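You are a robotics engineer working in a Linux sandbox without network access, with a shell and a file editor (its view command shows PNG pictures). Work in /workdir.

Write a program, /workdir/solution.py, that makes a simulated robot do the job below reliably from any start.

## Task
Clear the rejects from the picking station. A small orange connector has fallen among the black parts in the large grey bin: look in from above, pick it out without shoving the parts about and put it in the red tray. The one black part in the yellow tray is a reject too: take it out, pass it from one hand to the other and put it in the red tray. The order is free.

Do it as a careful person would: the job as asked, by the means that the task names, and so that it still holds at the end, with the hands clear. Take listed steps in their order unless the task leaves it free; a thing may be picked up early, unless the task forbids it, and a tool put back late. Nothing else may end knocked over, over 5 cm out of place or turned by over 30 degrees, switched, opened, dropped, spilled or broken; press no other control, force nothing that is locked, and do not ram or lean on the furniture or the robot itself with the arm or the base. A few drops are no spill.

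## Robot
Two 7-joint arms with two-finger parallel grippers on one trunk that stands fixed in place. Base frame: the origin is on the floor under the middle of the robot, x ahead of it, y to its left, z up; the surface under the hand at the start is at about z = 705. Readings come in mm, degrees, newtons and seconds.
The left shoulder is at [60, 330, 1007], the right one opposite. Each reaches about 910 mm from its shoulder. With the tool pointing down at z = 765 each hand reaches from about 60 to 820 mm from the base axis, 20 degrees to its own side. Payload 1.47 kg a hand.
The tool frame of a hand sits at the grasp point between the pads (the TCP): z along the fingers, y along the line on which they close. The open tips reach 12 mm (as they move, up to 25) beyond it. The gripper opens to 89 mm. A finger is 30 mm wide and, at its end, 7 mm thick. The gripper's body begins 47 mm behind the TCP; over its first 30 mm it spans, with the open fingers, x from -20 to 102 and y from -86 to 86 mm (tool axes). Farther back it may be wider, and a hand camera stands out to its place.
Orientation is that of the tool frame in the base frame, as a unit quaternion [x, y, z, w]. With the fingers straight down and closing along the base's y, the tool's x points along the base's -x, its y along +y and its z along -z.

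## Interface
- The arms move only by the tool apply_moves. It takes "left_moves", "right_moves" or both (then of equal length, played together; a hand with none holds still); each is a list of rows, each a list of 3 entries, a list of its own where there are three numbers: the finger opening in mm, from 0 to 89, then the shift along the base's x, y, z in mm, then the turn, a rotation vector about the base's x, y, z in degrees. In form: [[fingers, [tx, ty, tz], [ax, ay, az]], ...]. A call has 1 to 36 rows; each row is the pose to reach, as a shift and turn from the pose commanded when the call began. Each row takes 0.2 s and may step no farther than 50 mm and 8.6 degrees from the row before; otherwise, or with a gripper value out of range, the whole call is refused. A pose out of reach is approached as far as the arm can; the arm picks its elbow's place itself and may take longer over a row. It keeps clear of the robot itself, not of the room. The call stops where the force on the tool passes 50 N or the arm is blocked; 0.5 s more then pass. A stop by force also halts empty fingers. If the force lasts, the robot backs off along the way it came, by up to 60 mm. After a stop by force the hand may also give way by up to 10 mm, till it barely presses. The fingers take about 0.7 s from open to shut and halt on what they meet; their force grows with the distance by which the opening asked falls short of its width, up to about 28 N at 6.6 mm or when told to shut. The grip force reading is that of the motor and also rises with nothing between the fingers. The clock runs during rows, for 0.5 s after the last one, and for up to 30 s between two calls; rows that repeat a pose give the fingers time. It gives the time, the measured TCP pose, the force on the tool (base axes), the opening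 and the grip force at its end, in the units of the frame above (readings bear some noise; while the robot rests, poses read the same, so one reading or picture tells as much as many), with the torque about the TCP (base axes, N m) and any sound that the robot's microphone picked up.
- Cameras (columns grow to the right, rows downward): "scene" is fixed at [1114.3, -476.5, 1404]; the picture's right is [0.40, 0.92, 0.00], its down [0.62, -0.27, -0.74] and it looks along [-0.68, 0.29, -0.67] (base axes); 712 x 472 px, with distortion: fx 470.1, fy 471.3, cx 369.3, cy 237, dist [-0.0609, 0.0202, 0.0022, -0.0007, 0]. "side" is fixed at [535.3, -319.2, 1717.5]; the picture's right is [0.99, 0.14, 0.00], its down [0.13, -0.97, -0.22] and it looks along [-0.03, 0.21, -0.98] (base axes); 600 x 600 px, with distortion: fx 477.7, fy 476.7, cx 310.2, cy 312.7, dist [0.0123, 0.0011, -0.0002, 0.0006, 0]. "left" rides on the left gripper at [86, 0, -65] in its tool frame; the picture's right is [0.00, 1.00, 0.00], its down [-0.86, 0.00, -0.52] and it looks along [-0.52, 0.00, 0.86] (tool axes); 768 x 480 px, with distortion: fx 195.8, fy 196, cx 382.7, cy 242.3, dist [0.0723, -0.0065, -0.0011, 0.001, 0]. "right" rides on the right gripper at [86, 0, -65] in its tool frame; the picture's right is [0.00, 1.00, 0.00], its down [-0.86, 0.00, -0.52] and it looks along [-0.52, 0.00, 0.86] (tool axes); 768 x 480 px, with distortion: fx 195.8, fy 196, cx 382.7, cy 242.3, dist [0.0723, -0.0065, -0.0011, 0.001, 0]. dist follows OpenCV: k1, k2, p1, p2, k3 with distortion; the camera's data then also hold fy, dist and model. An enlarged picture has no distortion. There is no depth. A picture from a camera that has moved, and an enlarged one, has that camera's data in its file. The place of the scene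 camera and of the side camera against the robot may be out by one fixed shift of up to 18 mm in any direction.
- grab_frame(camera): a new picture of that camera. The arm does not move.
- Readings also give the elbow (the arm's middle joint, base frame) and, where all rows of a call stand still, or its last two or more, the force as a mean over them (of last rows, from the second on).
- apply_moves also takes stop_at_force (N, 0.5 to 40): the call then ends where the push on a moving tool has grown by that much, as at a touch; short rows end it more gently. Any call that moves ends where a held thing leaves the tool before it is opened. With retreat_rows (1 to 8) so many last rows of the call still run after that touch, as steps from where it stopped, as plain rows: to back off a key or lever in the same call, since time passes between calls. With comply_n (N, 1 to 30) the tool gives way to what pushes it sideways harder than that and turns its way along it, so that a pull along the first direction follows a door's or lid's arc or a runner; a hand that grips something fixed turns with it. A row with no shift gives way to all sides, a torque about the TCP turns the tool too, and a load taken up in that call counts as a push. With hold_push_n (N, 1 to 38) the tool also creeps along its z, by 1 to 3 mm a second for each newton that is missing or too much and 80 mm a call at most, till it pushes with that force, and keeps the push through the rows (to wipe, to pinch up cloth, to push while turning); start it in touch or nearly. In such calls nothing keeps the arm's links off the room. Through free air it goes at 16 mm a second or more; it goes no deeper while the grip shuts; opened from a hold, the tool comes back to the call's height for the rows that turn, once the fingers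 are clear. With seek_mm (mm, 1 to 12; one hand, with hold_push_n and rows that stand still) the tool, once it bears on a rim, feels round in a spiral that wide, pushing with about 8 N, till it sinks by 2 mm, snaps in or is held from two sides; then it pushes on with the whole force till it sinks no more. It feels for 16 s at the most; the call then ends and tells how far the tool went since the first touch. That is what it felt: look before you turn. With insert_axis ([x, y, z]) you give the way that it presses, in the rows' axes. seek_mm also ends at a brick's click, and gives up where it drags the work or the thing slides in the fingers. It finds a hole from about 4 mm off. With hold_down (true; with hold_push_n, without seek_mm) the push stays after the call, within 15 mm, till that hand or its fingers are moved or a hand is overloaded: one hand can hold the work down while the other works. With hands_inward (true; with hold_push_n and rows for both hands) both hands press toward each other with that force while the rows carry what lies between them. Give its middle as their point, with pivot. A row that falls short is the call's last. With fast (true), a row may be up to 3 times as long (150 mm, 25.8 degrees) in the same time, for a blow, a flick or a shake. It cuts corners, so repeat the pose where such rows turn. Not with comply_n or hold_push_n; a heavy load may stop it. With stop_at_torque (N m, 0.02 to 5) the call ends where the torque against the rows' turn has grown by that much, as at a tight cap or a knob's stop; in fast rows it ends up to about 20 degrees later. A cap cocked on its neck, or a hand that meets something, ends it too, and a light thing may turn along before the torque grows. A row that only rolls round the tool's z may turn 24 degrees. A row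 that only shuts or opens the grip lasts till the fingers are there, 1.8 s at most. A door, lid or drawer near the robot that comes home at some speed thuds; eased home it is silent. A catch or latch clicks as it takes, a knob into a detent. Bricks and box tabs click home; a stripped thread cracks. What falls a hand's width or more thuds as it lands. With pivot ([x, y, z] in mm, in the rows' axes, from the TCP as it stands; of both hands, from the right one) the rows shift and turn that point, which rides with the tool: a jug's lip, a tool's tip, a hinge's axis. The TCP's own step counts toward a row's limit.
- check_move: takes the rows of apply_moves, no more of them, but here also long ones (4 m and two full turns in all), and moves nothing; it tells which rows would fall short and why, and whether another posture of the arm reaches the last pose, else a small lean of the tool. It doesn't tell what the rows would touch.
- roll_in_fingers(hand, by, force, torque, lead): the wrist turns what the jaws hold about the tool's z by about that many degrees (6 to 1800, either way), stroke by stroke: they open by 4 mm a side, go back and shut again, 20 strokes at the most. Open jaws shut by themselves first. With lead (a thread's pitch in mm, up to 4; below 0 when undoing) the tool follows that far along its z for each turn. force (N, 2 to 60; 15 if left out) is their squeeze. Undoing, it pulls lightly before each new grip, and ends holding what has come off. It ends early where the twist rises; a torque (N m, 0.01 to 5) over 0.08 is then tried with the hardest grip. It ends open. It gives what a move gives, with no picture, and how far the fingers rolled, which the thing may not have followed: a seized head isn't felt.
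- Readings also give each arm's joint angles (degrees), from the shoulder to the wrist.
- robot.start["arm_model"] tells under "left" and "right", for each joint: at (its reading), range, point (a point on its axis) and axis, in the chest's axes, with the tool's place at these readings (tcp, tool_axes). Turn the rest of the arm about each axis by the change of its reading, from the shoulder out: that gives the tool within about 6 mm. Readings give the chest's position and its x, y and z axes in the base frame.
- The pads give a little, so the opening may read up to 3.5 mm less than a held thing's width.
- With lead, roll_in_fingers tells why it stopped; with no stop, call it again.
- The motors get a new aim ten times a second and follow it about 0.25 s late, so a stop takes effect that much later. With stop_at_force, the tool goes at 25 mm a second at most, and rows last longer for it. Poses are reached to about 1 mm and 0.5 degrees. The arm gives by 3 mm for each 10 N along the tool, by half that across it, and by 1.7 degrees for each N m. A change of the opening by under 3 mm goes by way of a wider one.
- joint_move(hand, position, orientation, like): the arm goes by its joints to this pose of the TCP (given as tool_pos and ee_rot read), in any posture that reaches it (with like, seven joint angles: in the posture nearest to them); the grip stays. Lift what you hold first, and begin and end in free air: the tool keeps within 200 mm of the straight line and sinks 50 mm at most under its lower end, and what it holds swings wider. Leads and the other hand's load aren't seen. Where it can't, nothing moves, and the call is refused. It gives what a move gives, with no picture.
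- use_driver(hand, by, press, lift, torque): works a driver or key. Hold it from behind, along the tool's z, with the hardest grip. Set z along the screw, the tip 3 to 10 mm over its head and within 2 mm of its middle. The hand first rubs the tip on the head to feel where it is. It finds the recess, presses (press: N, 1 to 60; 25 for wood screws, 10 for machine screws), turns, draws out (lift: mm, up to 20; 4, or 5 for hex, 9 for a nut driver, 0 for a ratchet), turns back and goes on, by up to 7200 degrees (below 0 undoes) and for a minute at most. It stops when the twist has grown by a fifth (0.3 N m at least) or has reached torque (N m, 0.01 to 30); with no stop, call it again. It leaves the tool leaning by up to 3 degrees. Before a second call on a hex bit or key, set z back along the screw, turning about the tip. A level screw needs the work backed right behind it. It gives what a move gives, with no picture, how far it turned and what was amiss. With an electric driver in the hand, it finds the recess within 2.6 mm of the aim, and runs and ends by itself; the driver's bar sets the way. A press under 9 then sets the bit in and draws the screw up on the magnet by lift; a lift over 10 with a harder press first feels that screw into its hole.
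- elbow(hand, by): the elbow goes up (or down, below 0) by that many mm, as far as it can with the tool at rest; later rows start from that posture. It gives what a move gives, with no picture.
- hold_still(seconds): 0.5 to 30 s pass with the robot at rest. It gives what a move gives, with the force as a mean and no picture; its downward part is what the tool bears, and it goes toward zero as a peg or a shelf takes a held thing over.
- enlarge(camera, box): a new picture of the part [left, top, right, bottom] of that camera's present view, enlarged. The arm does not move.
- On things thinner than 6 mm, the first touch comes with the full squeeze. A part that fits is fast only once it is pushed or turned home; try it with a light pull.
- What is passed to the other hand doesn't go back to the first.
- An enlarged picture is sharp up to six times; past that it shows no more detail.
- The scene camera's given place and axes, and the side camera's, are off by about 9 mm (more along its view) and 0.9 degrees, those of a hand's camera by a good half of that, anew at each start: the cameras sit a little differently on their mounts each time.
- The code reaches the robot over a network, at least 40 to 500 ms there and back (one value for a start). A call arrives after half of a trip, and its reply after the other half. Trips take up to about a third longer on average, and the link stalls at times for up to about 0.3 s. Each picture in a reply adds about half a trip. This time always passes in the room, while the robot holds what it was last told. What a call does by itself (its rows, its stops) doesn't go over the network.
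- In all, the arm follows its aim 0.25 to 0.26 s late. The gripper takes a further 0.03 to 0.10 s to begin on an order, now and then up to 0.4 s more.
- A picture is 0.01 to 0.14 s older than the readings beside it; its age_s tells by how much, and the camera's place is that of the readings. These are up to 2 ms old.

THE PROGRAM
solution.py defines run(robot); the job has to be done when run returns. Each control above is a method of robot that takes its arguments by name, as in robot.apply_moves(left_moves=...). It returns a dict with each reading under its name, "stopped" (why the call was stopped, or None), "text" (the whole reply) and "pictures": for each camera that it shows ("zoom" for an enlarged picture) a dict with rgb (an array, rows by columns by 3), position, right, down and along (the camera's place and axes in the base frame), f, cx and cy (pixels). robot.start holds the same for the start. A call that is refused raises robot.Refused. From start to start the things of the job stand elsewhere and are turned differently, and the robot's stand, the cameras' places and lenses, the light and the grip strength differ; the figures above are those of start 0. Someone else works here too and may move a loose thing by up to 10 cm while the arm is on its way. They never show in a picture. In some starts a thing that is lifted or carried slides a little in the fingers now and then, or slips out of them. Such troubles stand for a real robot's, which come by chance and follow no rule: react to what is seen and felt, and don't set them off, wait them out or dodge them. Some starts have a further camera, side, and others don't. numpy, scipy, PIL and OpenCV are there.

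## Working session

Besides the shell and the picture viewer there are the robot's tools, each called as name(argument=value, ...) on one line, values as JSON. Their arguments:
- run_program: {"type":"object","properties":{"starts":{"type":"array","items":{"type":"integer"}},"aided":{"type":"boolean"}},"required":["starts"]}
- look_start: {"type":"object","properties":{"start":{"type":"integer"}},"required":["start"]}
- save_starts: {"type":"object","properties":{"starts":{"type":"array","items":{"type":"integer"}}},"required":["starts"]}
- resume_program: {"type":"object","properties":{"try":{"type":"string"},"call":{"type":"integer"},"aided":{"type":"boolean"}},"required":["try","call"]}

Start 0 reads:
time: 0.0
left_tool_pos: [462.7, 5.7, 1072.7]
left_ee_rot: [0.0, 1.0, 0.0, 0.0]
left_ft_force: [0.7, -0.2, -0.5]
left_moment: [0.01, -0.01, 0.02]
left_grip_width: 89.0
left_grasp_force: 0.0
left_joint angles: [24.8, 7.9, 15.4, 90.4, -2.1, 82.0, -139.7]
left_elbow: [135.6, 277.2, 1289.2]
right_tool_pos: [484.5, -423.0, 1065.7]
right_ee_rot: [0.0, 1.0, 0.0, 0.0]
right_ft_force: [0.0, 0.5, -0.8]
right_moment: [0.01, 0.01, 0.02]
right_grip_width: 88.8
right_grasp_force: 0.1
right_joint angles: [-60.4, -12.4, 43.0, 110.0, 8.6, 79.2, 160.4]
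right_elbow: [77.0, -287.3, 1301.1]
chest position: [-0.0, 0.0, 1007.0]
chest axes: [[1.0, -0.0002, 0.0], [0.0002, 1.0, 0.0], [0.0, 0.0, 1.0]]
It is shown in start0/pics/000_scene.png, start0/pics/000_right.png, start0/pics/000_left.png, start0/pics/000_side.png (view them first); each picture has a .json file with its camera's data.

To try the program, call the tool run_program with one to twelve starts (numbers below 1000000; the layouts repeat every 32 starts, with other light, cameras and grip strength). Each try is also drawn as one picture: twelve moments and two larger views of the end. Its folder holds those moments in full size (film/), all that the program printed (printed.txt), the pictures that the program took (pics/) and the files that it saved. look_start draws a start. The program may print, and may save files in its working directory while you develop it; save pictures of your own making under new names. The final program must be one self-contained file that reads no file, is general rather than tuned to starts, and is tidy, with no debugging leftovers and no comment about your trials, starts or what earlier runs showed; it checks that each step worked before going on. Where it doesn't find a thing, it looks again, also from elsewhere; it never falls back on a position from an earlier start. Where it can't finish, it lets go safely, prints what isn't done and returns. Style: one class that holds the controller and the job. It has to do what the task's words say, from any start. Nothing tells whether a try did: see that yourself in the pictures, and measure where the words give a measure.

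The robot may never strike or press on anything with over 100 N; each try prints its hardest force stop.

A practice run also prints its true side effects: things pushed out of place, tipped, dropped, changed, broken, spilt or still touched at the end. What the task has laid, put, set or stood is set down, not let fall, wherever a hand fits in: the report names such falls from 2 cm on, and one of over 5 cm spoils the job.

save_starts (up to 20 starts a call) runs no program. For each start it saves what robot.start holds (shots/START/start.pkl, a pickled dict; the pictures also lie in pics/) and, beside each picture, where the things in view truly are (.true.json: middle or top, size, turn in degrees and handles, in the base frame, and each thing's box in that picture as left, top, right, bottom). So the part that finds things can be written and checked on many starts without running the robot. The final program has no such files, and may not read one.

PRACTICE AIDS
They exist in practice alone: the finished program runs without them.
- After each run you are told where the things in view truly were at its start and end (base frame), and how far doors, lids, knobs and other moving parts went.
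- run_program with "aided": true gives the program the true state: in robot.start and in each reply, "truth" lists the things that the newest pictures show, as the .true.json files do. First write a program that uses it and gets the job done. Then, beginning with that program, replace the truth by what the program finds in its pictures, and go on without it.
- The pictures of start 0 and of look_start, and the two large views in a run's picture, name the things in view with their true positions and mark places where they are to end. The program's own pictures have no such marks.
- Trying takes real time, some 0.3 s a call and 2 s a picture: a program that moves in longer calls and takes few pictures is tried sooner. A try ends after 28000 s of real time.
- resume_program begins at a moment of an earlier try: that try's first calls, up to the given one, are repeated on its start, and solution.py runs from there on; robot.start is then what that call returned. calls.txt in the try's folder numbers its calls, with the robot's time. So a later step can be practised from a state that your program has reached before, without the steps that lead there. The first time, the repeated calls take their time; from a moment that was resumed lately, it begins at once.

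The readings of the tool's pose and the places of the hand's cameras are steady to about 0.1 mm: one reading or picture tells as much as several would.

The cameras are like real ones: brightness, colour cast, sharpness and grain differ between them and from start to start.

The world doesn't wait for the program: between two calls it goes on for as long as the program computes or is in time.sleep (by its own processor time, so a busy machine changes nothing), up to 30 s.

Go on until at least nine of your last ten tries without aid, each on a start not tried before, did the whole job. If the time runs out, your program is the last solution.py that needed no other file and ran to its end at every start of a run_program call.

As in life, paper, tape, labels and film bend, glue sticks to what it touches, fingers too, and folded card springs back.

```bash
cd /workdir; ls -laR . | head -50; cat start0/pics/*.json; nproc; free -g; python3 -c "import cv2, numpy, scipy, PIL; print(cv2.__version__, numpy.__version__, scipy.__version__)"; pip list 2>/dev/null
```

```text
.:
total 16
drwxr-xr-x  4 agent agent 4096 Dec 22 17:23 .
drwxr-xr-x 22 root  root  4096 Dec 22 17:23 ..
drwxr-xr-x  2 agent agent 4096 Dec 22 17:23 pics
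drwxr-xr-x  3 agent agent 4096 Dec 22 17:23 start0

./pics:
total 8
drwxr-xr-x 2 agent agent 4096 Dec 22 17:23 .
drwxr-xr-x 4 agent agent 4096 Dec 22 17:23 ..

./start0:
total 12
drwxr-xr-x 3 agent agent 4096 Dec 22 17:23 .
drwxr-xr-x 4 agent agent 4096 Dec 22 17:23 ..
drwxr-xr-x 2 agent agent 4096 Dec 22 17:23 pics

./start0/pics:
total 1904
drwxr-xr-x 2 agent agent   4096 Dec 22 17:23 .
drwxr-xr-x 3 agent agent   4096 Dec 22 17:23 ..
-rw-r--r-- 1 agent agent    270 Jan  1  1970 000_left.json
-rw-r--r-- 1 agent agent 482643 Jan  1  1970 000_left.png
-rw-r--r-- 1 agent agent    268 Jan  1  1970 000_right.json
-rw-r--r-- 1 agent agent 481186 Jan  1  1970 000_right.png
-rw-r--r-- 1 agent agent    275 Jan  1  1970 000_scene.json
-rw-r--r-- 1 agent agent 468209 Jan  1  1970 000_scene.png
-rw-r--r-- 1 agent agent    274 Jan  1  1970 000_side.json
-rw-r--r-- 1 agent agent 486243 Jan  1  1970 000_side.png
{"position": [377.1, 5.5, 1137.4], "right": [-0.0001, 1.0, -0.0004], "down": [0.8559, 0.0003, 0.5171], "along": [0.5171, -0.0002, -0.8559], "f": 195.8, "cx": 382.7, "cy": 242.3, "fy": 196.0, "dist": [0.0723, -0.0065, -0.0011, 0.001, 0], "model": "radial", "age_s": 0.02}{"position": [397.1, -422.7, 1129.8], "right": [0.0, 1.0, -0.0005], "down": [0.856, 0.0003, 0.5171], "along": [0.5171, -0.0005, -0.856], "f": 195.8, "cx": 382.7, "cy": 242.3, "fy": 196.0, "dist": [0.0723, -0.0065, -0.0011, 0.001, 0], "model": "radial", "age_s": 0.047}{"position": [1114.3, -476.5, 1404.0], "right": [0.3962, 0.9182, 0.0], "down": [0.6195, -0.2674, -0.738], "along": [-0.6776, 0.2924, -0.6748], "f": 470.1, "cx": 369.3, "cy": 237.0, "fy": 471.3, "dist": [-0.0609, 0.0202, 0.0022, -0.0007, 0], "model": "radial", "age_s": 0.112}{"position": [535.3, -319.2, 1717.5], "right": [0.9907, 0.1363, 0.0], "down":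 [0.1331, -0.9672, -0.2163], "along": [-0.0295, 0.2142, -0.9763], "f": 477.7, "cx": 310.2, "cy": 312.7, "fy": 476.7, "dist": [0.0123, 0.0011, -0.0002, 0.0006, 0], "model": "radial", "age_s": 0.097}2
               total        used        free      shared  buff/cache   available
Mem:               3           0           3           0           0           3
Swap:              0           0           0
4.12.0 2.3.5 1.16.1
```

View /workdir/start0/pics/000_scene.png

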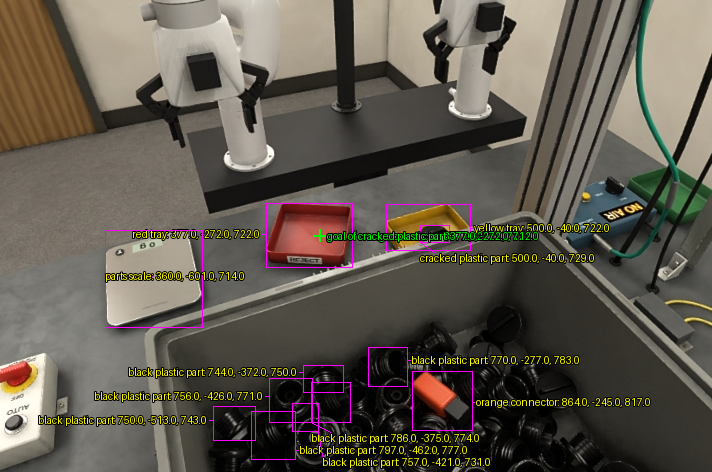

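View /workdir/start0/pics/000_right.png

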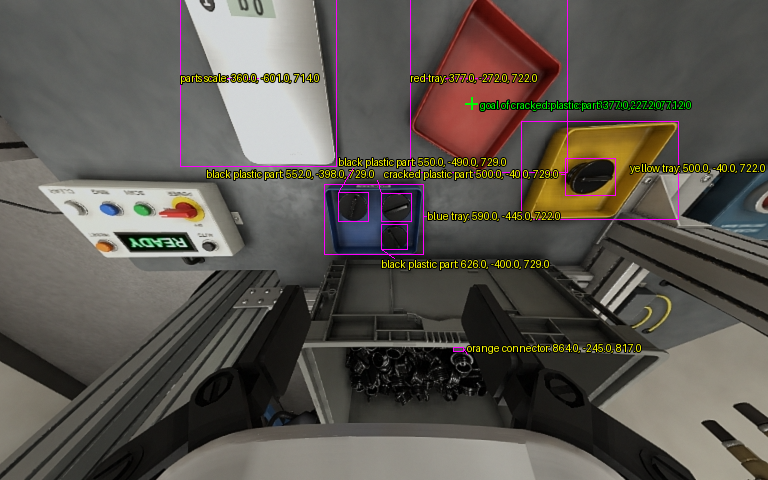

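View /workdir/start0/pics/000_left.png

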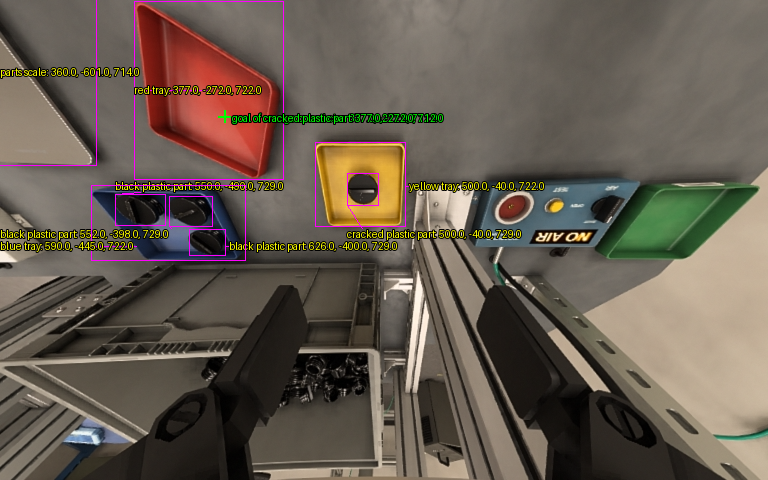

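View /workdir/start0/pics/000_side.png

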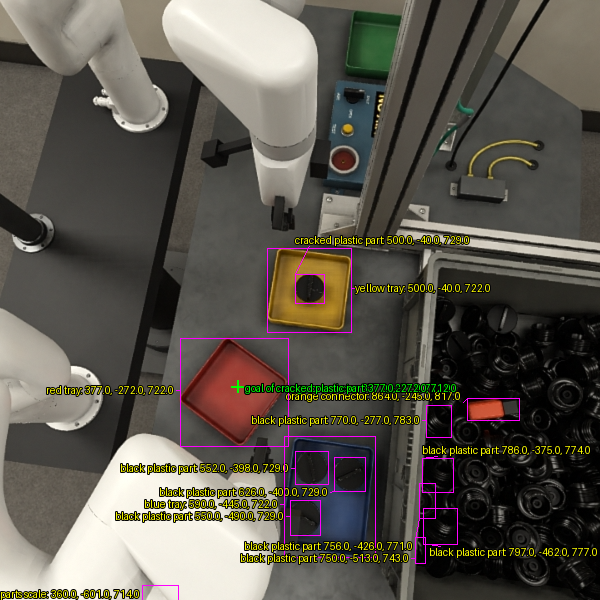

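save_starts(starts=[0,1,2,3,4,5,6,7,8,9,10,11,12,13,14,15])

```text
shots/0: start.pkl, pics/000_scene.true.json, pics/000_right.true.json, pics/000_left.true.json, pics/000_side.true.json
shots/1: start.pkl, pics/000_scene.true.json, pics/000_right.true.json, pics/000_left.true.json, pics/000_side.true.json
shots/2: start.pkl, pics/000_scene.true.json, pics/000_right.true.json, pics/000_left.true.json, pics/000_side.true.json
shots/3: start.pkl, pics/000_scene.true.json, pics/000_right.true.json, pics/000_left.true.json, pics/000_side.true.json
shots/4: start.pkl, pics/000_scene.true.json, pics/000_right.true.json, pics/000_left.true.json, pics/000_side.true.json
shots/5: start.pkl, pics/000_scene.true.json, pics/000_right.true.json, pics/000_left.true.json, pics/000_side.true.json
shots/6: start.pkl, pics/000_scene.true.json, pics/000_right.true.json, pics/000_left.true.json, pics/000_side.true.json
shots/7: start.pkl, pics/000_scene.true.json, pics/000_right.true.json, pics/000_left.true.json, pics/000_side.true.json
shots/8: start.pkl, pics/000_scene.true.json, pics/000_right.true.json, pics/000_left.true.json, pics/000_side.true.json
shots/9: start.pkl, pics/000_scene.true.json, pics/000_right.true.json, pics/000_left.true.json, pics/000_side.true.json
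shots/10: start.pkl, pics/000_scene.true.json, pics/000_right.true.json, pics/000_left.true.json, pics/000_side.true.json
shots/11: start.pkl, pics/000_scene.true.json, pics/000_right.true.json, pics/000_left.true.json, pics/000_side.true.json
shots/12: start.pkl, pics/000_scene.true.json, pics/000_right.true.json, pics/000_left.true.json, pics/000_side.true.json
shots/13: start.pkl, pics/000_scene.true.json, pics/000_right.true.json, pics/000_left.true.json, pics/000_side.true.json
shots/14: start.pkl, pics/000_scene.true.json, pics/000_right.true.json, pics/000_left.true.json, pics/000_side.true.json
shots/15: start.pkl, pics/000_scene.true.json, pics/000_right.true.json, pics/000_left.true.json, pics/000_side.true.json
```

```bash
cd /workdir; ls shots/*/pics | head -40; cat shots/0/pics/000_scene.true.json; echo; cat shots/0/pics/000_right.true.json; python3 -c "
import pickle
d=pickle.load(open('shots/0/start.pkl','rb'))
for k,v in d.items():
    if k=='pictures':
        for c,p in v.items(): print(c,{a:(b if a!='rgb' else b.shape) for a,b in p.items()})
    else: print(k,repr(v))
"
```

```text
shots/0/pics:
000_left.json
000_left.png
000_left.true.json
000_right.json
000_right.png
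000_right.true.json
000_scene.json
000_scene.png
000_scene.true.json
000_side.json
000_side.png
000_side.true.json

shots/1/pics:
000_left.json
000_left.png
000_left.true.json
000_right.json
000_right.png
000_right.true.json
000_scene.json
000_scene.png
000_scene.true.json
000_side.json
000_side.png
000_side.true.json

shots/10/pics:
000_left.json
000_left.png
000_left.true.json
000_right.json
000_right.png
000_right.true.json
000_scene.json
000_scene.png
000_scene.true.json
000_side.json
000_side.png
{"time_s": 0.0, "things": [{"name": "orange connector", "centre": [864.0, -245.0, 817.0], "size": [30.0, 85.0, 30.0], "yaw": 49.0, "tilt": 99, "foot_top_z": [790.0, 844.0], "box": [412, 371, 472, 430]}, {"name": "red tray", "centre": [377.0, -272.0, 722.0], "size": [160.0, 160.0, 35.0], "yaw": 62.0, "tilt": 0, "foot_top_z": [705.0, 740.0], "box": [266, 203, 352, 267]}, {"name": "cracked plastic part", "centre": [500.0, -40.0, 729.0], "size": [62.0, 60.0, 40.0], "yaw": -90.0, "tilt": 0, "foot_top_z": [709.0, 749.0], "box": [420, 225, 449, 242]}, {"name": "black plastic part", "centre": [552.0, -398.0, 729.0], "size": [62.0, 60.0, 40.0], "yaw": -70.0, "tilt": 0, "foot_top_z": [709.0, 749.0]}, {"name": "black plastic part", "centre": [550.0, -490.0, 729.0], "size": [62.0, 60.0, 40.0], "yaw": -20.0, "tilt": 0, "foot_top_z": [709.0, 749.0]}, {"name": "yellow tray", "centre": [500.0, -40.0, 722.0], "size": [160.0, 160.0, 35.0], "yaw": -90.0, "tilt": 0, "foot_top_z": [705.0, 740.0], "box": [386, 204, 470, 250]}, {"name": "black plastic part", "centre": [626.0, -400.0, 729.0], "size": [62.0, 60.0, 40.0], "yaw": 30.0, "tilt": 0, "foot_top_z": [709.0, 749.0]}, {"name": "blue tray", "centre": [590.0, -445.0, 722.0], "size": [200.0, 160.0, 35.0], "yaw": -90.0, "tilt": 0, "foot_top_z":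 [705.0, 740.0]}, {"name": "black plastic part", "centre": [756.0, -426.0, 771.0], "size": [62.0, 60.0, 40.0], "yaw": -130.0, "tilt": 179, "foot_top_z": [751.0, 792.0], "box": [269, 378, 312, 422]}, {"name": "parts scale", "centre": [360.0, -601.0, 714.0], "size": [170.0, 220.0, 18.0], "yaw": -90.0, "tilt": 0, "foot_top_z": [705.0, 723.0], "box": [105, 230, 202, 327]}, {"name": "black plastic part", "centre": [744.0, -372.0, 750.0], "size": [62.0, 60.0, 40.0], "yaw": -93.0, "tilt": 118, "foot_top_z": [710.0, 790.0], "box": [303, 365, 343, 392]}, {"name": "black plastic part", "centre": [786.0, -375.0, 774.0], "size": [62.0, 60.0, 40.0], "yaw": 128.0, "tilt": 123, "foot_top_z": [728.0, 821.0], "box": [311, 382, 350, 422]}, {"name": "black plastic part", "centre": [770.0, -277.0, 783.0], "size": [62.0, 60.0, 40.0], "yaw": 126.0, "tilt": 139, "foot_top_z": [744.0, 823.0], "box": [368, 347, 407, 386]}, {"name": "black plastic part", "centre": [797.0, -462.0, 777.0], "size": [62.0, 60.0, 40.0], "yaw": 116.0, "tilt": 125, "foot_top_z": [732.0, 821.0], "box": [251, 411, 295, 459]}, {"name": "black plastic part", "centre": [750.0, -513.0, 743.0], "size": [62.0, 60.0, 40.0], "yaw": -66.0, "tilt": 112, "foot_top_z": [708.0, 779.0], "box": [213, 406, 255, 440]}, {"name": "black plastic part", "centre": [757.0, -421.0, 731.0], "size": [62.0, 60.0, 40.0], "yaw": 51.0, "tilt": 179, "foot_top_z": [711.0, 751.0], "box": [292, 403, 318, 431]}]}
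{"time_s": 0.0, "things": [{"name": "orange connector", "centre": [864.0, -245.0, 817.0], "size": [30.0, 85.0, 30.0], "yaw": 49.0, "tilt": 99, "foot_top_z": [790.0, 844.0], "box": [453, 347, 463, 351]}, {"name": "red tray", "centre": [377.0, -272.0, 722.0], "size": [160.0, 160.0, 35.0], "yaw": 62.0, "tilt": 0, "foot_top_z": [705.0, 740.0], "box": [410, -10, 567, 172]}, {"name": "cracked plastic part", "centre": [500.0, -40.0, 729.0], "size": [62.0, 60.0, 40.0], "yaw": -90.0, "tilt": 0, "foot_top_z": [709.0, 749.0], "box": [565, 158, 615, 195]}, {"name": "black plastic part", "centre": [552.0, -398.0, 729.0], "size": [62.0, 60.0, 40.0], "yaw": -70.0, "tilt": 0, "foot_top_z": [709.0, 749.0], "box": [381, 193, 411, 221]}, {"name": "black plastic part", "centre": [550.0, -490.0, 729.0], "size": [62.0, 60.0, 40.0], "yaw": -20.0, "tilt": 0, "foot_top_z": [709.0, 749.0], "box": [338, 192, 368, 221]}, {"name": "yellow tray", "centre": [500.0, -40.0, 722.0], "size": [160.0, 160.0, 35.0], "yaw": -90.0, "tilt": 0, "foot_top_z": [705.0, 740.0], "box": [521, 121, 678, 219]}, {"name": "black plastic part", "centre": [626.0, -400.0, 729.0], "size": [62.0, 60.0, 40.0], "yaw": 30.0, "tilt": 0, "foot_top_z": [709.0, 749.0], "box": [381, 224, 407, 249]}, {"name": "blue tray", "centre": [590.0, -445.0, 722.0], "size": [200.0, 160.0, 35.0], "yaw": -90.0, "tilt": 0, "foot_top_z": [705.0, 740.0], "box": [324, 184, 423, 254]}, {"name": "black plastic part", "centre": [756.0, -426.0, 771.0], "size": [62.0, 60.0, 40.0], "yaw": -130.0, "tilt": 179, "foot_top_z": [751.0, 792.0]}, {"name": "parts scale", "centre": [360.0, -601.0, 714.0], "size": [170.0, 220.0, 18.0], "yaw": -90.0, "tilt": 0, "foot_top_z": [705.0, 723.0], "box": [180, -11, 336, 166]}, {"name": "black plastic part", "centre": [744.0,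 -372.0, 750.0], "size": [62.0, 60.0, 40.0], "yaw": -93.0, "tilt": 118, "foot_top_z": [710.0, 790.0]}, {"name": "black plastic part", "centre": [786.0, -375.0, 774.0], "size": [62.0, 60.0, 40.0], "yaw": 128.0, "tilt": 123, "foot_top_z": [728.0, 821.0]}, {"name": "black plastic part", "centre": [770.0, -277.0, 783.0], "size": [62.0, 60.0, 40.0], "yaw": 126.0, "tilt": 139, "foot_top_z": [744.0, 823.0]}, {"name": "black plastic part", "centre": [797.0, -462.0, 777.0], "size": [62.0, 60.0, 40.0], "yaw": 116.0, "tilt": 125, "foot_top_z": [732.0, 821.0]}, {"name": "black plastic part", "centre": [750.0, -513.0, 743.0], "size": [62.0, 60.0, 40.0], "yaw": -66.0, "tilt": 112, "foot_top_z": [708.0, 779.0]}, {"name": "black plastic part", "centre": [757.0, -421.0, 731.0], "size": [62.0, 60.0, 40.0], "yaw": 51.0, "tilt": 179, "foot_top_z": [711.0, 751.0]}]}stopped None
text 'time: 0.0\nleft_tool_pos: [462.7, 5.7, 1072.7]\nleft_ee_rot: [0.0, 1.0, 0.0, 0.0]\nleft_ft_force: [0.7, -0.2, -0.5]\nleft_moment: [0.01, -0.01, 0.02]\nleft_grip_width: 89.0\nleft_grasp_force: 0.0\nleft_joint angles: [24.8, 7.9, 15.4, 90.4, -2.1, 82.0, -139.7]\nleft_elbow: [135.6, 277.2, 1289.2]\nright_tool_pos: [484.5, -423.0, 1065.7]\nright_ee_rot: [0.0, 1.0, 0.0, 0.0]\nright_ft_force: [0.0, 0.5, -0.8]\nright_moment: [0.01, 0.01, 0.02]\nright_grip_width: 88.8\nright_grasp_force: 0.1\nright_joint angles: [-60.4, -12.4, 43.0, 110.0, 8.6, 79.2, 160.4]\nright_elbow: [77.0, -287.3, 1301.1]\nchest position: [-0.0, 0.0, 1007.0]\nchest axes: [[1.0, -0.0002, 0.0], [0.0002, 1.0, 0.0], [0.0, 0.0, 1.0]]'
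time 0.0
left_tool_pos [462.7, 5.7, 1072.7]
left_ee_rot [0.0, 1.0, 0.0, 0.0]
left_ft_force [0.7, -0.2, -0.5]
left_moment [0.01, -0.01, 0.02]
left_grip_width 89.0
left_grasp_force 0.0
left_joint angles [24.8, 7.9, 15.4, 90.4, -2.1, 82.0, -139.7]
left_elbow [135.6, 277.2, 1289.2]
right_tool_pos [484.5, -423.0, 1065.7]
right_ee_rot [0.0, 1.0, 0.0, 0.0]
right_ft_force [0.0, 0.5, -0.8]
right_moment [0.01, 0.01, 0.02]
right_grip_width 88.8
right_grasp_force 0.1
right_joint angles [-60.4, -12.4, 43.0, 110.0, 8.6, 79.2, 160.4]
right_elbow [77.0, -287.3, 1301.1]
chest position [-0.0, 0.0, 1007.0]
chest axes [[1.0, -0.0002, 0.0], [0.0002, 1.0, 0.0], [0.0, 0.0, 1.0]]
scene {'position': array([1114.3, -476.5, 1404. ]), 'right': array([0.3962, 0.9182, 0.    ]), 'down': array([ 0.6195, -0.2674, -0.738 ]), 'along': array([-0.6776,  0.2924, -0.6748]), 'f': 470.1, 'cx': 369.3, 'cy': 237.0, 'fy': 471.3, 'dist': array([-0.0609,  0.0202,  0.0022, -0.0007,  0.    ]), 'model': 'radial', 'age_s': 0.112, 'rgb': (472, 712, 3)}
right {'position': array([ 397.1, -422.7, 1129.8]), 'right': array([ 0.e+00,  1.e+00, -5.e-04]), 'down': array([8.560e-01, 3.000e-04, 5.171e-01]), 'along': array([ 5.171e-01, -5.000e-04, -8.560e-01]), 'f': 195.8, 'cx': 382.7, 'cy': 242.3, 'fy': 196.0, 'dist': array([ 0.0723, -0.0065, -0.0011,  0.001 ,  0.    ]), 'model': 'radial', 'age_s': 0.047, 'rgb': (480, 768, 3)}
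left {'position': array([ 377.1,    5.5, 1137.4]), 'right': array([-1.e-04,  1.e+00, -4.e-04]), 'down': array([8.559e-01, 3.000e-04, 5.171e-01]), 'along': array([ 5.171e-01, -2.000e-04, -8.559e-01]), 'f': 195.8, 'cx': 382.7, 'cy': 242.3, 'fy': 196.0, 'dist': array([ 0.0723, -0.0065, -0.0011,  0.001 ,  0.    ]), 'model': 'radial', 'age_s': 0.02, 'rgb': (480, 768, 3)}
side {'position': array([ 535.3, -319.2, 1717.5]), 'right': array([0.9907, 0.1363, 0.    ]), 'down': array([ 0.1331, -0.9672, -0.2163]), 'along': array([-0.0295,  0.2142, -0.9763]), 'f': 477.7, 'cx': 310.2, 'cy': 312.7, 'fy': 476.7, 'dist': array([ 0.0123,  0.0011, -0.0002,  0.0006,  0.    ]), 'model': 'radial', 'age_s': 0.097, 'rgb': (600, 600, 3)}
arm_model {'left': {'at': [24.82, 7.91, 15.37, 90.37, -2.11, 82.0, -139.66], 'range': [[-175.0, 175.0], [-116.0, 118.0], [-175.0, 175.0], [-3.0, 181.0], [-175.0, 175.0], [-95.0, 178.0], [-175.0, 175.0]], 'point': [[60.0, 330.0, 0.0], [60.0, 330.0, 0.0], [96.6, 313.1, 290.2], [136.3, 279.4, 283.2], [404.9, 55.0, 312.3], [404.9, 55.0, 312.3], [462.8, 5.8, 215.3]], 'axis': [[0.0, 0.0, -1.0], [0.4198, 0.9076, 0.0], [-0.125, 0.0578, -0.9905], [0.643, 0.765, -0.0365], [-0.7547, 0.6411, 0.1392], [0.6474, 0.7622, 0.0], [0.0, 0.0, 1.0]], 'slides': [False, False, False, False, False, False, False], 'tcp': [462.8, 5.8, 65.5], 'tool_axes': [[-1.0, 0.0001, 0.0], [0.0001, 1.0, 0.0], [0.0, 0.0, -1.0]]}, 'right': {'at': [-60.39, -12.37, 43.04, 110.05, 8.55, 79.18, 160.37], 'range': [[-175.0, 175.0], [-116.0, 118.0], [-175.0, 175.0], [-3.0, 181.0], [-175.0, 175.0], [-95.0, 178.0], [-175.0, 175.0]], 'point': [[60.0, -330.0, 0.0], [60.0, -330.0, 0.0], [29.0, -275.4, 286.2], [78.7, -290.3, 294.4], [412.9, -397.4, 305.4], [412.9, -397.4, 305.4], [484.5, -422.9, 208.4]], 'axis': [[0.0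, 0.0, 1.0], [0.8694, 0.4941, 0.0], [-0.1058, 0.1862, 0.9768], [0.306, 0.9407, -0.1462], [0.9251, -0.3301, -0.1878], [0.3361, 0.9418, -0.0001], [-0.0001, 0.0, -1.0]], 'slides': [False, False, False, False, False, False, False], 'tcp': [484.5, -422.9, 58.6], 'tool_axes': [[-1.0, 0.0002, 0.0001], [0.0002, 1.0, 0.0], [-0.0001, 0.0, -1.0]]}}
```

save_starts(starts=[16,17,18,19,20,21])

```text
shots/16: start.pkl, pics/000_scene.true.json, pics/000_right.true.json, pics/000_left.true.json, pics/000_side.true.json
shots/17: start.pkl, pics/000_scene.true.json, pics/000_right.true.json, pics/000_left.true.json, pics/000_side.true.json
shots/18: start.pkl, pics/000_scene.true.json, pics/000_right.true.json, pics/000_left.true.json, pics/000_side.true.json
shots/19: start.pkl, pics/000_scene.true.json, pics/000_right.true.json, pics/000_left.true.json, pics/000_side.true.json
shots/20: start.pkl, pics/000_scene.true.json, pics/000_right.true.json, pics/000_left.true.json, pics/000_side.true.json
shots/21: start.pkl, pics/000_scene.true.json, pics/000_right.true.json, pics/000_left.true.json, pics/000_side.true.json
```

```bash
cd /workdir; mkdir -p dev; cat > dev/summ.py <<'E'
import pickle,json,glob,os,sys
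import numpy as np
for s in sorted(int(x) for x in os.listdir('shots')):
    d=pickle.load(open(f'shots/{s}/start.pkl','rb'))
    th={}
    for f in glob.glob(f'shots/{s}/pics/*.true.json'):
        for t in json.load(open(f))['things']:
            if t['name']!='black plastic part': th[t['name']]=t
    print(s, list(d['pictures']), 'L',d['left_tool_pos'],d['left_ee_rot'],'R',d['right_tool_pos'],d['right_ee_rot'], d['chest position'])
    for k in sorted(th): t=th[k]; print('    ',k,t['centre'],t['size'],t['yaw'],t['tilt'],t['foot_top_z'])
    print('     scene',d['pictures']['scene']['position'],d['pictures']['scene']['along'], d['pictures']['scene']['f'], d['pictures']['left']['f'], d['pictures']['right']['f'], d['pictures']['right']['rgb'].shape)
E
python3 dev/summ.py
```

```text
0 ['scene', 'right', 'left', 'side'] L [462.7, 5.7, 1072.7] [0.0, 1.0, 0.0, 0.0] R [484.5, -423.0, 1065.7] [0.0, 1.0, 0.0, 0.0] [-0.0, 0.0, 1007.0]
     blue tray [590.0, -445.0, 722.0] [200.0, 160.0, 35.0] -90.0 0 [705.0, 740.0]
     cracked plastic part [500.0, -40.0, 729.0] [62.0, 60.0, 40.0] -90.0 0 [709.0, 749.0]
     orange connector [864.0, -245.0, 817.0] [30.0, 85.0, 30.0] 49.0 99 [790.0, 844.0]
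     parts scale [360.0, -601.0, 714.0] [170.0, 220.0, 18.0] -90.0 0 [705.0, 723.0]
     red tray [377.0, -272.0, 722.0] [160.0, 160.0, 35.0] 62.0 0 [705.0, 740.0]
     yellow tray [500.0, -40.0, 722.0] [160.0, 160.0, 35.0] -90.0 0 [705.0, 740.0]
     scene [1114.3 -476.5 1404. ] [-0.6776  0.2924 -0.6748] 470.1 195.8 195.8 (480, 768, 3)
1 ['scene', 'right', 'left', 'side'] L [453.0, 95.4, 1047.5] [0.0, 1.0, 0.0, 0.0] R [433.1, -329.7, 1061.6] [0.0, 1.0, 0.0, 0.0] [-0.0, 0.1, 1007.1]
     blue tray [590.0, -445.0, 722.0] [200.0, 160.0, 35.0] -90.0 0 [705.0, 740.0]
     cracked plastic part [500.0, -40.0, 729.0] [62.0, 60.0, 40.0] -90.0 0 [709.0, 749.0]
     orange connector [864.0, -245.0, 817.0] [30.0, 85.0, 30.0] 49.0 99 [790.0, 844.0]
     parts scale [360.0, -601.0, 714.0] [170.0, 220.0, 18.0] -90.0 0 [705.0, 723.0]
     red tray [519.0, -219.0, 722.0] [160.0, 160.0, 35.0] 5.0 0 [705.0, 740.0]Traceback (most recent call last):
  File "/workdir/dev/summ.py", line 10, in <module>
    for k in sorted(th): t=th[k]; print('    ',k,t['centre'],t['size'],t['yaw'],t['tilt'],t['foot_top_z'])
                                                             ~^^^^^^^^
KeyError: 'size'
```

```bash
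cd /workdir; cat > dev/summ.py <<'E'
import pickle,json,glob,os,sys
import numpy as np
for s in sorted(int(x) for x in os.listdir('shots')):
    d=pickle.load(open(f'shots/{s}/start.pkl','rb'))
    th={}
    for f in glob.glob(f'shots/{s}/pics/*.true.json'):
        for t in json.load(open(f))['things']:
            if t['name']!='black plastic part': th[t['name']]=t
    print(s, len(d['pictures']), 'L',d['left_tool_pos'],'R',d['right_tool_pos'], d['chest position'], 'scene',d['pictures']['scene']['position'], d['pictures']['right']['f'])
    print('    ',' | '.join(f"{k[:8]} {[int(x) for x in t.get('centre',[])]} {t.get('yaw')} {t.get('tilt')}" if 'size' in t else str(t) for k,t in sorted(th.items())))
E
python3 dev/summ.py
```

```text
0 4 L [462.7, 5.7, 1072.7] R [484.5, -423.0, 1065.7] [-0.0, 0.0, 1007.0] scene [1114.3 -476.5 1404. ] 195.8
     blue tra [590, -445, 722] -90.0 0 | cracked  [500, -40, 729] -90.0 0 | orange c [864, -245, 817] 49.0 99 | parts sc [360, -601, 714] -90.0 0 | red tray [377, -272, 722] 62.0 0 | yellow t [500, -40, 722] -90.0 0
1 4 L [453.0, 95.4, 1047.5] R [433.1, -329.7, 1061.6] [-0.0, 0.1, 1007.1] scene [1021.3 -553.3 1390.8] 195.8
     blue tra [590, -445, 722] -90.0 0 | cracked  [500, -40, 729] -90.0 0 | orange c [864, -245, 817] 49.0 99 | parts sc [360, -601, 714] -90.0 0 | red tray [519, -219, 722] 5.0 0 | {'name': 'tester air valve', 'centre': [539.0, 420.0, 758.0], 'handles': [[537.0, 420.0, 763.0]], 'moves': 'turns', 'axis': [0.0, 0.0, -1.0], 'pivot': [537.0, 420.0, 745.0], 'now': 0.0, 'shut_open': [0.0, 90.0], 'box': [542, 210, 572, 238]} | {'name': 'yellow test button', 'centre': [535.0, 335.0, 752.0], 'handles': [[535.0, 335.0, 756.0]], 'moves': 'slides', 'axis': [0.0, 0.0, -1.0], 'now': -0.0, 'shut_open': [0.0, 4.0], 'box': [500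, 214, 514, 226]} | yellow t [500, -40, 722] -90.0 0
2 4 L [388.3, 49.2, 1063.6] R [391.7, -362.8, 1058.4] [0.0, -0.1, 1007.0] scene [1020.6    4.9 1535.9] 195.8
     blue tra [590, -445, 722] -90.0 0 | cracked  [500, -40, 729] -90.0 0 | orange c [864, -245, 817] 49.0 99 | parts sc [360, -601, 714] -90.0 0 | red tray [387, -359, 722] -88.0 0 | {'name': 'yellow test button', 'centre': [535.0, 335.0, 752.0], 'handles': [[535.0, 335.0, 756.0]], 'moves': 'slides', 'axis': [0.0, 0.0, -1.0], 'now': -0.0, 'shut_open': [0.0, 4.0], 'box': [505, 241, 517, 251]} | yellow t [500, -40, 722] -90.0 0
3 4 L [387.7, 55.3, 1062.7] R [412.7, -348.7, 1075.8] [-0.0, -0.0, 1006.9] scene [1013.2 -701.3 1307.7] 195.8
     blue tra [590, -445, 722] -90.0 0 | cracked  [500, -40, 729] -90.0 0 | orange c [864, -245, 817] 49.0 99 | parts sc [360, -601, 714] -90.0 0 | red tray [397, -320, 722] -2.0 0 | {'name': 'yellow test button', 'centre': [535.0, 335.0, 752.0], 'handles': [[535.0, 335.0, 756.0]], 'moves': 'slides', 'axis': [0.0, 0.0, -1.0], 'now': -0.0, 'shut_open': [0.0, 4.0], 'box': [499, 239, 510, 248]} | yellow t [500, -40, 722] -90.0 0
4 4 L [389.6, 39.2, 1070.4] R [378.7, -266.2, 1075.9] [0.1, -0.0, 1006.9] scene [ 793.6 -881.3 1765.3] 195.8
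     blue tra [590, -395, 722] -90.0 0 | cracked  [500, 10, 729] -90.0 0 | orange c [864, -195, 817] 49.0 99 | red tray [402, -254, 722] 174.0 0 | yellow t [500, 10, 722] -90.0 0
5 4 L [462.4, 21.4, 1051.6] R [404.8, -362.3, 1076.0] [0.1, 0.0, 1007.1] scene [ 728.6 -902.9 1373.9] 195.8
     blue tra [590, -495, 722] -90.0 0 | cracked  [500, -90, 729] -90.0 0 | orange c [864, -295, 817] 49.0 99 | red tray [350, -403, 722] -129.0 0 | {'name': 'yellow test button', 'centre': [535.0, 285.0, 752.0], 'handles': [[535.0, 285.0, 756.0]], 'moves': 'slides', 'axis': [0.0, 0.0, -1.0], 'now': -0.0, 'shut_open': [0.0, 4.0], 'box': [515, 212, 530, 224]} | yellow t [500, -90, 722] -90.0 0
6 4 L [385.1, 71.3, 1058.5] R [391.5, -247.2, 1076.0] [0.1, 0.2, 1007.3] scene [1054.9  128.6 1482.7] 195.8
     blue tra [590, -395, 722] -90.0 0 | cracked  [500, 10, 729] -90.0 0 | orange c [864, -195, 817] 49.0 99 | red tray [449, -182, 722] -79.0 0 | yellow t [500, 10, 722] -90.0 0
7 4 L [460.4, 46.5, 987.0] R [386.8, -254.2, 1059.0] [0.2, -0.1, 1007.0] scene [ 935.9 -685.9 1365.4] 195.8
     blue tra [590, -445, 722] -90.0 0 | cracked  [500, -40, 729] -90.0 0 | orange c [864, -245, 817] 49.0 99 | red tray [562, -238, 722] 8.0 0 | {'name': 'tester air valve', 'centre': [539.0, 420.0, 758.0], 'handles': [[537.0, 420.0, 763.0]], 'moves': 'turns', 'axis': [0.0, 0.0, -1.0], 'pivot': [537.0, 420.0, 745.0], 'now': 0.0, 'shut_open': [0.0, 90.0], 'box': [600, 217, 644, 250]} | {'name': 'yellow test button', 'centre': [535.0, 335.0, 752.0], 'handles': [[535.0, 335.0, 756.0]], 'moves': 'slides', 'axis': [0.0, 0.0, -1.0], 'now': -0.0, 'shut_open': [0.0, 4.0], 'box': [549, 222, 568, 236]} | yellow t [500, -40, 722] -90.0 0
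8 4 L [386.9, 61.5, 1055.3] R [466.8, -438.7, 977.1] [-0.0, 0.1, 1006.9] scene [ 870.  -709.6 1444.3] 195.8
     blue tra [590, -445, 722] -90.0 0 | cracked  [500, -40, 729] -90.0 0 | orange c [864, -245, 817] 49.0 99 | parts sc [360, -601, 714] -90.0 0 | {'name': 'parts scale tare button', 'centre': [274.0, -656.0, 724.0], 'handles': [[274.0, -656.0, 726.0]], 'moves': 'slides', 'axis': [0.0, 0.0, -1.0], 'now': -0.0, 'shut_open': [0.0, 2.0]} | red tray [366, -282, 722] 6.0 0 | yellow t [500, -40, 722] -90.0 0
9 4 L [390.7, 27.2, 1075.8] R [424.4, -323.9, 1042.7] [-0.2, -0.0, 1007.0] scene [ 882.1 -956.7 1664.1] 195.8
     blue tra [590, -445, 722] -90.0 0 | cracked  [500, -40, 729] -90.0 0 | orange c [864, -245, 817] 49.0 99 | parts sc [360, -601, 714] -90.0 0 | red tray [573, -229, 722] -84.0 0 | yellow t [500, -40, 722] -90.0 0
10 4 L [462.1, 26.9, 1062.5] R [435.4, -469.9, 1005.2] [0.1, -0.1, 1007.0] scene [ 922.2 -762.3 1376.9] 195.8
     blue tra [590, -495, 722] -90.0 0 | cracked  [500, -90, 729] -90.0 0 | orange c [864, -295, 817] 49.0 99 | parts sc [360, -651, 714] -90.0 0 | {'name': 'parts scale tare button', 'centre': [274.0, -706.0, 724.0], 'handles': [[274.0, -706.0, 726.0]], 'moves': 'slides', 'axis': [0.0, 0.0, -1.0], 'now': -0.0, 'shut_open': [0.0, 2.0]} | red tray [458, -281, 722] 179.0 0 | {'name': 'yellow test button', 'centre': [535.0, 285.0, 752.0], 'handles': [[535.0, 285.0, 756.0]], 'moves': 'slides', 'axis': [0.0, 0.0, -1.0], 'now': -0.0, 'shut_open': [0.0, 4.0], 'box': [509, 207, 523, 218]} | yellow t [500, -90, 722] -90.0 0
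11 4 L [511.9, 91.6, 1040.8] R [438.2, -443.0, 1011.9] [0.0, -0.1, 1007.0] scene [ 840.5 -746.1 1434. ] 195.8
     blue tra [590, -445, 722] -90.0 0 | cracked  [500, -40, 729] -90.0 0 | orange c [864, -245, 817] 49.0 99 | parts sc [360, -601, 714] -90.0 0 | {'name': 'parts scale tare button', 'centre': [274.0, -656.0, 724.0], 'handles': [[274.0, -656.0, 726.0]], 'moves': 'slides', 'axis': [0.0, 0.0, -1.0], 'now': -0.0, 'shut_open': [0.0, 2.0]} | red tray [318, -278, 722] -177.0 0 | {'name': 'yellow test button', 'centre': [535.0, 335.0, 752.0], 'handles': [[535.0, 335.0, 756.0]], 'moves': 'slides', 'axis': [0.0, 0.0, -1.0], 'now': -0.0, 'shut_open': [0.0, 4.0], 'box': [511, 187, 527, 200]} | yellow t [500, -40, 722] -90.0 0
12 4 L [456.0, 79.3, 973.1] R [476.5, -428.1, 1004.4] [-0.0, 0.0, 1006.9] scene [ 740.7 -687.6 1513.5] 195.8
     blue tra [590, -445, 722] -90.0 0 | cracked  [500, -40, 729] -90.0 0 | orange c [864, -245, 817] 49.0 99 | parts sc [360, -601, 714] -90.0 0 | red tray [567, -241, 722] 98.0 0 | {'name': 'yellow test button', 'centre': [535.0, 335.0, 752.0], 'handles': [[535.0, 335.0, 756.0]], 'moves': 'slides', 'axis': [0.0, 0.0, -1.0], 'now': -0.0, 'shut_open': [0.0, 4.0], 'box': [529, 231, 547, 245]} | yellow t [500, -40, 722] -90.0 0
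13 4 L [389.4, 41.5, 1047.3] R [426.3, -342.6, 1010.0] [0.1, -0.0, 1007.1] scene [ 822.3 -671.8 1517.7] 195.8
     blue tra [590, -445, 722] -90.0 0 | cracked  [500, -40, 729] -90.0 0 | orange c [864, -245, 817] 49.0 99 | parts sc [360, -601, 714] -90.0 0 | red tray [390, -359, 722] -63.0 0 | yellow t [500, -40, 722] -90.0 0
14 4 L [462.6, 21.0, 1002.6] R [440.4, -435.0, 1024.4] [-0.2, 0.0, 1007.1] scene [ 797.7 -895.4 1290. ] 195.8
     blue tra [590, -495, 722] -90.0 0 | cracked  [500, -90, 729] -90.0 0 | orange c [864, -295, 817] 49.0 99 | parts sc [360, -651, 714] -90.0 0 | red tray [398, -391, 722] 93.0 0 | {'name': 'yellow test button', 'centre': [535.0, 285.0, 752.0], 'handles': [[535.0, 285.0, 756.0]], 'moves': 'slides', 'axis': [0.0, 0.0, -1.0], 'now': -0.0, 'shut_open': [0.0, 4.0], 'box': [532, 223, 549, 235]} | yellow t [500, -90, 722] -90.0 0
15 4 L [460.7, 44.4, 966.5] R [387.6, -252.7, 1073.4] [-0.0, -0.1, 1007.0] scene [ 948.7 -782.5 1813.3] 195.8
     blue tra [590, -395, 722] -90.0 0 | cracked  [500, 10, 729] -90.0 0 | orange c [864, -195, 817] 49.0 99 | red tray [394, -316, 722] 102.0 0 | {'name': 'yellow test button', 'centre': [535.0, 385.0, 752.0], 'handles': [[535.0, 385.0, 756.0]], 'moves': 'slides', 'axis': [0.0, 0.0, -1.0], 'now': -0.0, 'shut_open': [0.0, 4.0], 'box': [601, 231, 624, 245]} | yellow t [500, 10, 722] -90.0 0
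16 4 L [462.3, 21.5, 998.4] R [342.4, -370.0, 981.5] [0.1, -0.2, 1007.0] scene [1165.9 -230.2 1429.1] 195.8
     blue tra [590, -495, 722] -90.0 0 | cracked  [500, -90, 729] -90.0 0 | orange c [864, -294, 817] 49.0 99 | parts sc [360, -651, 714] -90.0 0 | {'name': 'parts scale tare button', 'centre': [274.0, -706.0, 724.0], 'handles': [[274.0, -706.0, 726.0]], 'moves': 'slides', 'axis': [0.0, 0.0, -1.0], 'now': -0.0, 'shut_open': [0.0, 2.0]} | red tray [386, -324, 722] 94.0 0 | {'name': 'tester air valve', 'centre': [538.0, 370.0, 758.0], 'handles': [[537.0, 370.0, 763.0]], 'moves': 'turns', 'axis': [0.0, 0.0, -1.0], 'pivot': [537.0, 370.0, 745.0], 'now': 0.0, 'shut_open': [0.0, 90.0], 'box': [573, 219, 610, 250]} | {'name': 'yellow test button', 'centre': [535.0, 285.0, 752.0], 'handles': [[535.0, 285.0, 756.0]], 'moves': 'slides', 'axis': [0.0, 0.0, -1.0], 'now': -0.0, 'shut_open': [0.0, 4.0], 'box': [526, 223, 542, 237]} | yellow t [500, -90, 722] -90.0 0
17 4 L [517.0, -15.1, 1013.2] R [339.4, -484.8, 980.7] [0.0, 0.0, 1007.0] scene [1032.5 -265.1 1557.3] 195.8
     blue tra [590, -545, 722] -90.0 0 | cracked  [500, -140, 729] -90.0 0 | orange c [864, -344, 817] 49.0 99 | parts sc [360, -701, 714] -90.0 0 | {'name': 'parts scale tare button', 'centre': [274.0, -756.0, 724.0], 'handles': [[274.0, -756.0, 726.0]], 'moves': 'slides', 'axis': [0.0, 0.0, -1.0], 'now': -0.0, 'shut_open': [0.0, 2.0]} | red tray [352, -408, 722] -16.0 0 | {'name': 'tester air valve', 'centre': [538.0, 320.0, 758.0], 'handles': [[537.0, 320.0, 763.0]], 'moves': 'turns', 'axis': [0.0, 0.0, -1.0], 'pivot': [537.0, 320.0, 745.0], 'now': 0.0, 'shut_open': [0.0, 90.0], 'box': [593, 172, 640, 209]} | {'name': 'yellow test button', 'centre': [535.0, 235.0, 752.0], 'handles': [[535.0, 235.0, 756.0]],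 'moves': 'slides', 'axis': [0.0, 0.0, -1.0], 'now': -0.0, 'shut_open': [0.0, 4.0], 'box': [540, 180, 560, 196]} | yellow t [500, -140, 722] -90.0 0
18 4 L [509.3, 27.6, 1066.6] R [419.4, -375.2, 1042.0] [0.1, -0.0, 1007.1] scene [1200.9 -269.4 1864.1] 195.8
     blue tra [590, -445, 722] -90.0 0 | cracked  [500, -40, 729] -90.0 0 | orange c [864, -244, 817] 49.0 99 | parts sc [360, -601, 714] -90.0 0 | red tray [349, -247, 722] -71.0 0 | {'name': 'yellow test button', 'centre': [535.0, 335.0, 752.0], 'handles': [[535.0, 335.0, 756.0]], 'moves': 'slides', 'axis': [0.0, 0.0, -1.0], 'now': -0.0, 'shut_open': [0.0, 4.0], 'box': [541, 182, 557, 195]} | yellow t [500, -40, 722] -90.0 0
19 4 L [385.5, 69.2, 1069.8] R [381.4, -262.4, 1076.0] [-0.0, 0.0, 1007.0] scene [1298.6 -262.5 1786. ] 195.8
     cracked  [500, -40, 729] -90.0 0 | orange c [864, -245, 817] 49.0 99 | red tray [501, -238, 722] -100.0 0 | {'name': 'yellow test button', 'centre': [535.0, 335.0, 752.0], 'handles': [[535.0, 335.0, 756.0]], 'moves': 'slides', 'axis': [0.0, 0.0, -1.0], 'now': -0.0, 'shut_open': [0.0, 4.0], 'box': [494, 236, 506, 245]} | yellow t [500, -40, 722] -90.0 0
20 4 L [505.9, -26.6, 974.1] R [429.6, -475.6, 1027.2] [-0.1, -0.0, 1006.9] scene [1102.5 -365.4 1482.9] 195.8
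     blue tra [590, -495, 722] -90.0 0 | cracked  [500, -90, 729] -90.0 0 | orange c [864, -295, 817] 49.0 99 | parts sc [360, -651, 714] -90.0 0 | {'name': 'parts scale tare button', 'centre': [274.0, -706.0, 724.0], 'handles': [[274.0, -706.0, 726.0]], 'moves': 'slides', 'axis': [0.0, 0.0, -1.0], 'now': -0.0, 'shut_open': [0.0, 2.0]} | red tray [327, -335, 722] -18.0 0 | {'name': 'yellow test button', 'centre': [535.0, 285.0, 752.0], 'handles': [[535.0, 285.0, 756.0]], 'moves': 'slides', 'axis': [0.0, 0.0, -1.0], 'now': -0.0, 'shut_open': [0.0, 4.0], 'box': [587, 195, 610, 211]} | yellow t [500, -90, 722] -90.0 0
21 4 L [461.6, 33.1, 1018.6] R [385.8, -320.1, 1000.0] [0.2, 0.1, 1007.0] scene [1010.2 -349.9 1541.2] 195.8
     blue tra [590, -395, 722] -90.0 0 | cracked  [500, 10, 729] -90.0 0 | orange c [864, -195, 817] 49.0 99 | parts sc [360, -551, 714] -90.0 0 | {'name': 'parts scale tare button', 'centre': [274.0, -606.0, 724.0], 'handles': [[274.0, -606.0, 726.0]], 'moves': 'slides', 'axis': [0.0, 0.0, -1.0], 'now': -0.0, 'shut_open': [0.0, 2.0]} | red tray [379, -265, 722] 180.0 0 | {'name': 'yellow test button', 'centre': [535.0, 385.0, 752.0], 'handles': [[535.0, 385.0, 756.0]], 'moves': 'slides', 'axis': [0.0, 0.0, -1.0], 'now': -0.0, 'shut_open': [0.0, 4.0], 'box': [575, 215, 594, 228]} | yellow t [500, 10, 722] -90.0 0
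```

```bash
cd /workdir; cat > dev/mont.py <<'E'
import sys,cv2,numpy as np
def mont(files,out,cols,w=None):
    ims=[cv2.imread(f) if isinstance(f,str) else f for f in files]
    H=max(i.shape[0] for i in ims);W=max(i.shape[1] for i in ims)
    if w:
        s=w/W; ims=[cv2.resize(i,None,fx=s,fy=s,interpolation=cv2.INTER_AREA) for i in ims]
        H=max(i.shape[0] for i in ims);W=max(i.shape[1] for i in ims)
    rows=(len(ims)+cols-1)//cols
    M=np.zeros((rows*H,cols*W,3),np.uint8)
    for k,i in enumerate(ims):
        r,c=divmod(k,cols); M[r*H:r*H+i.shape[0],c*W:c*W+i.shape[1]]=i
    cv2.imwrite(out,M)
if __name__=='__main__':
    mont(sys.argv[4:],sys.argv[1],int(sys.argv[2]),int(sys.argv[3]) or None)
E
python3 dev/mont.py dev/m1.png 4 500 shots/{1,2,4,5,6,7,9,12,14,17,19,20}/pics/000_scene.png
python3 dev/mont.py dev/m2.png 4 480 shots/{1,2,4,5,6,7,9,12,14,17,19,20}/pics/000_side.png
```

```text
(no output)
```

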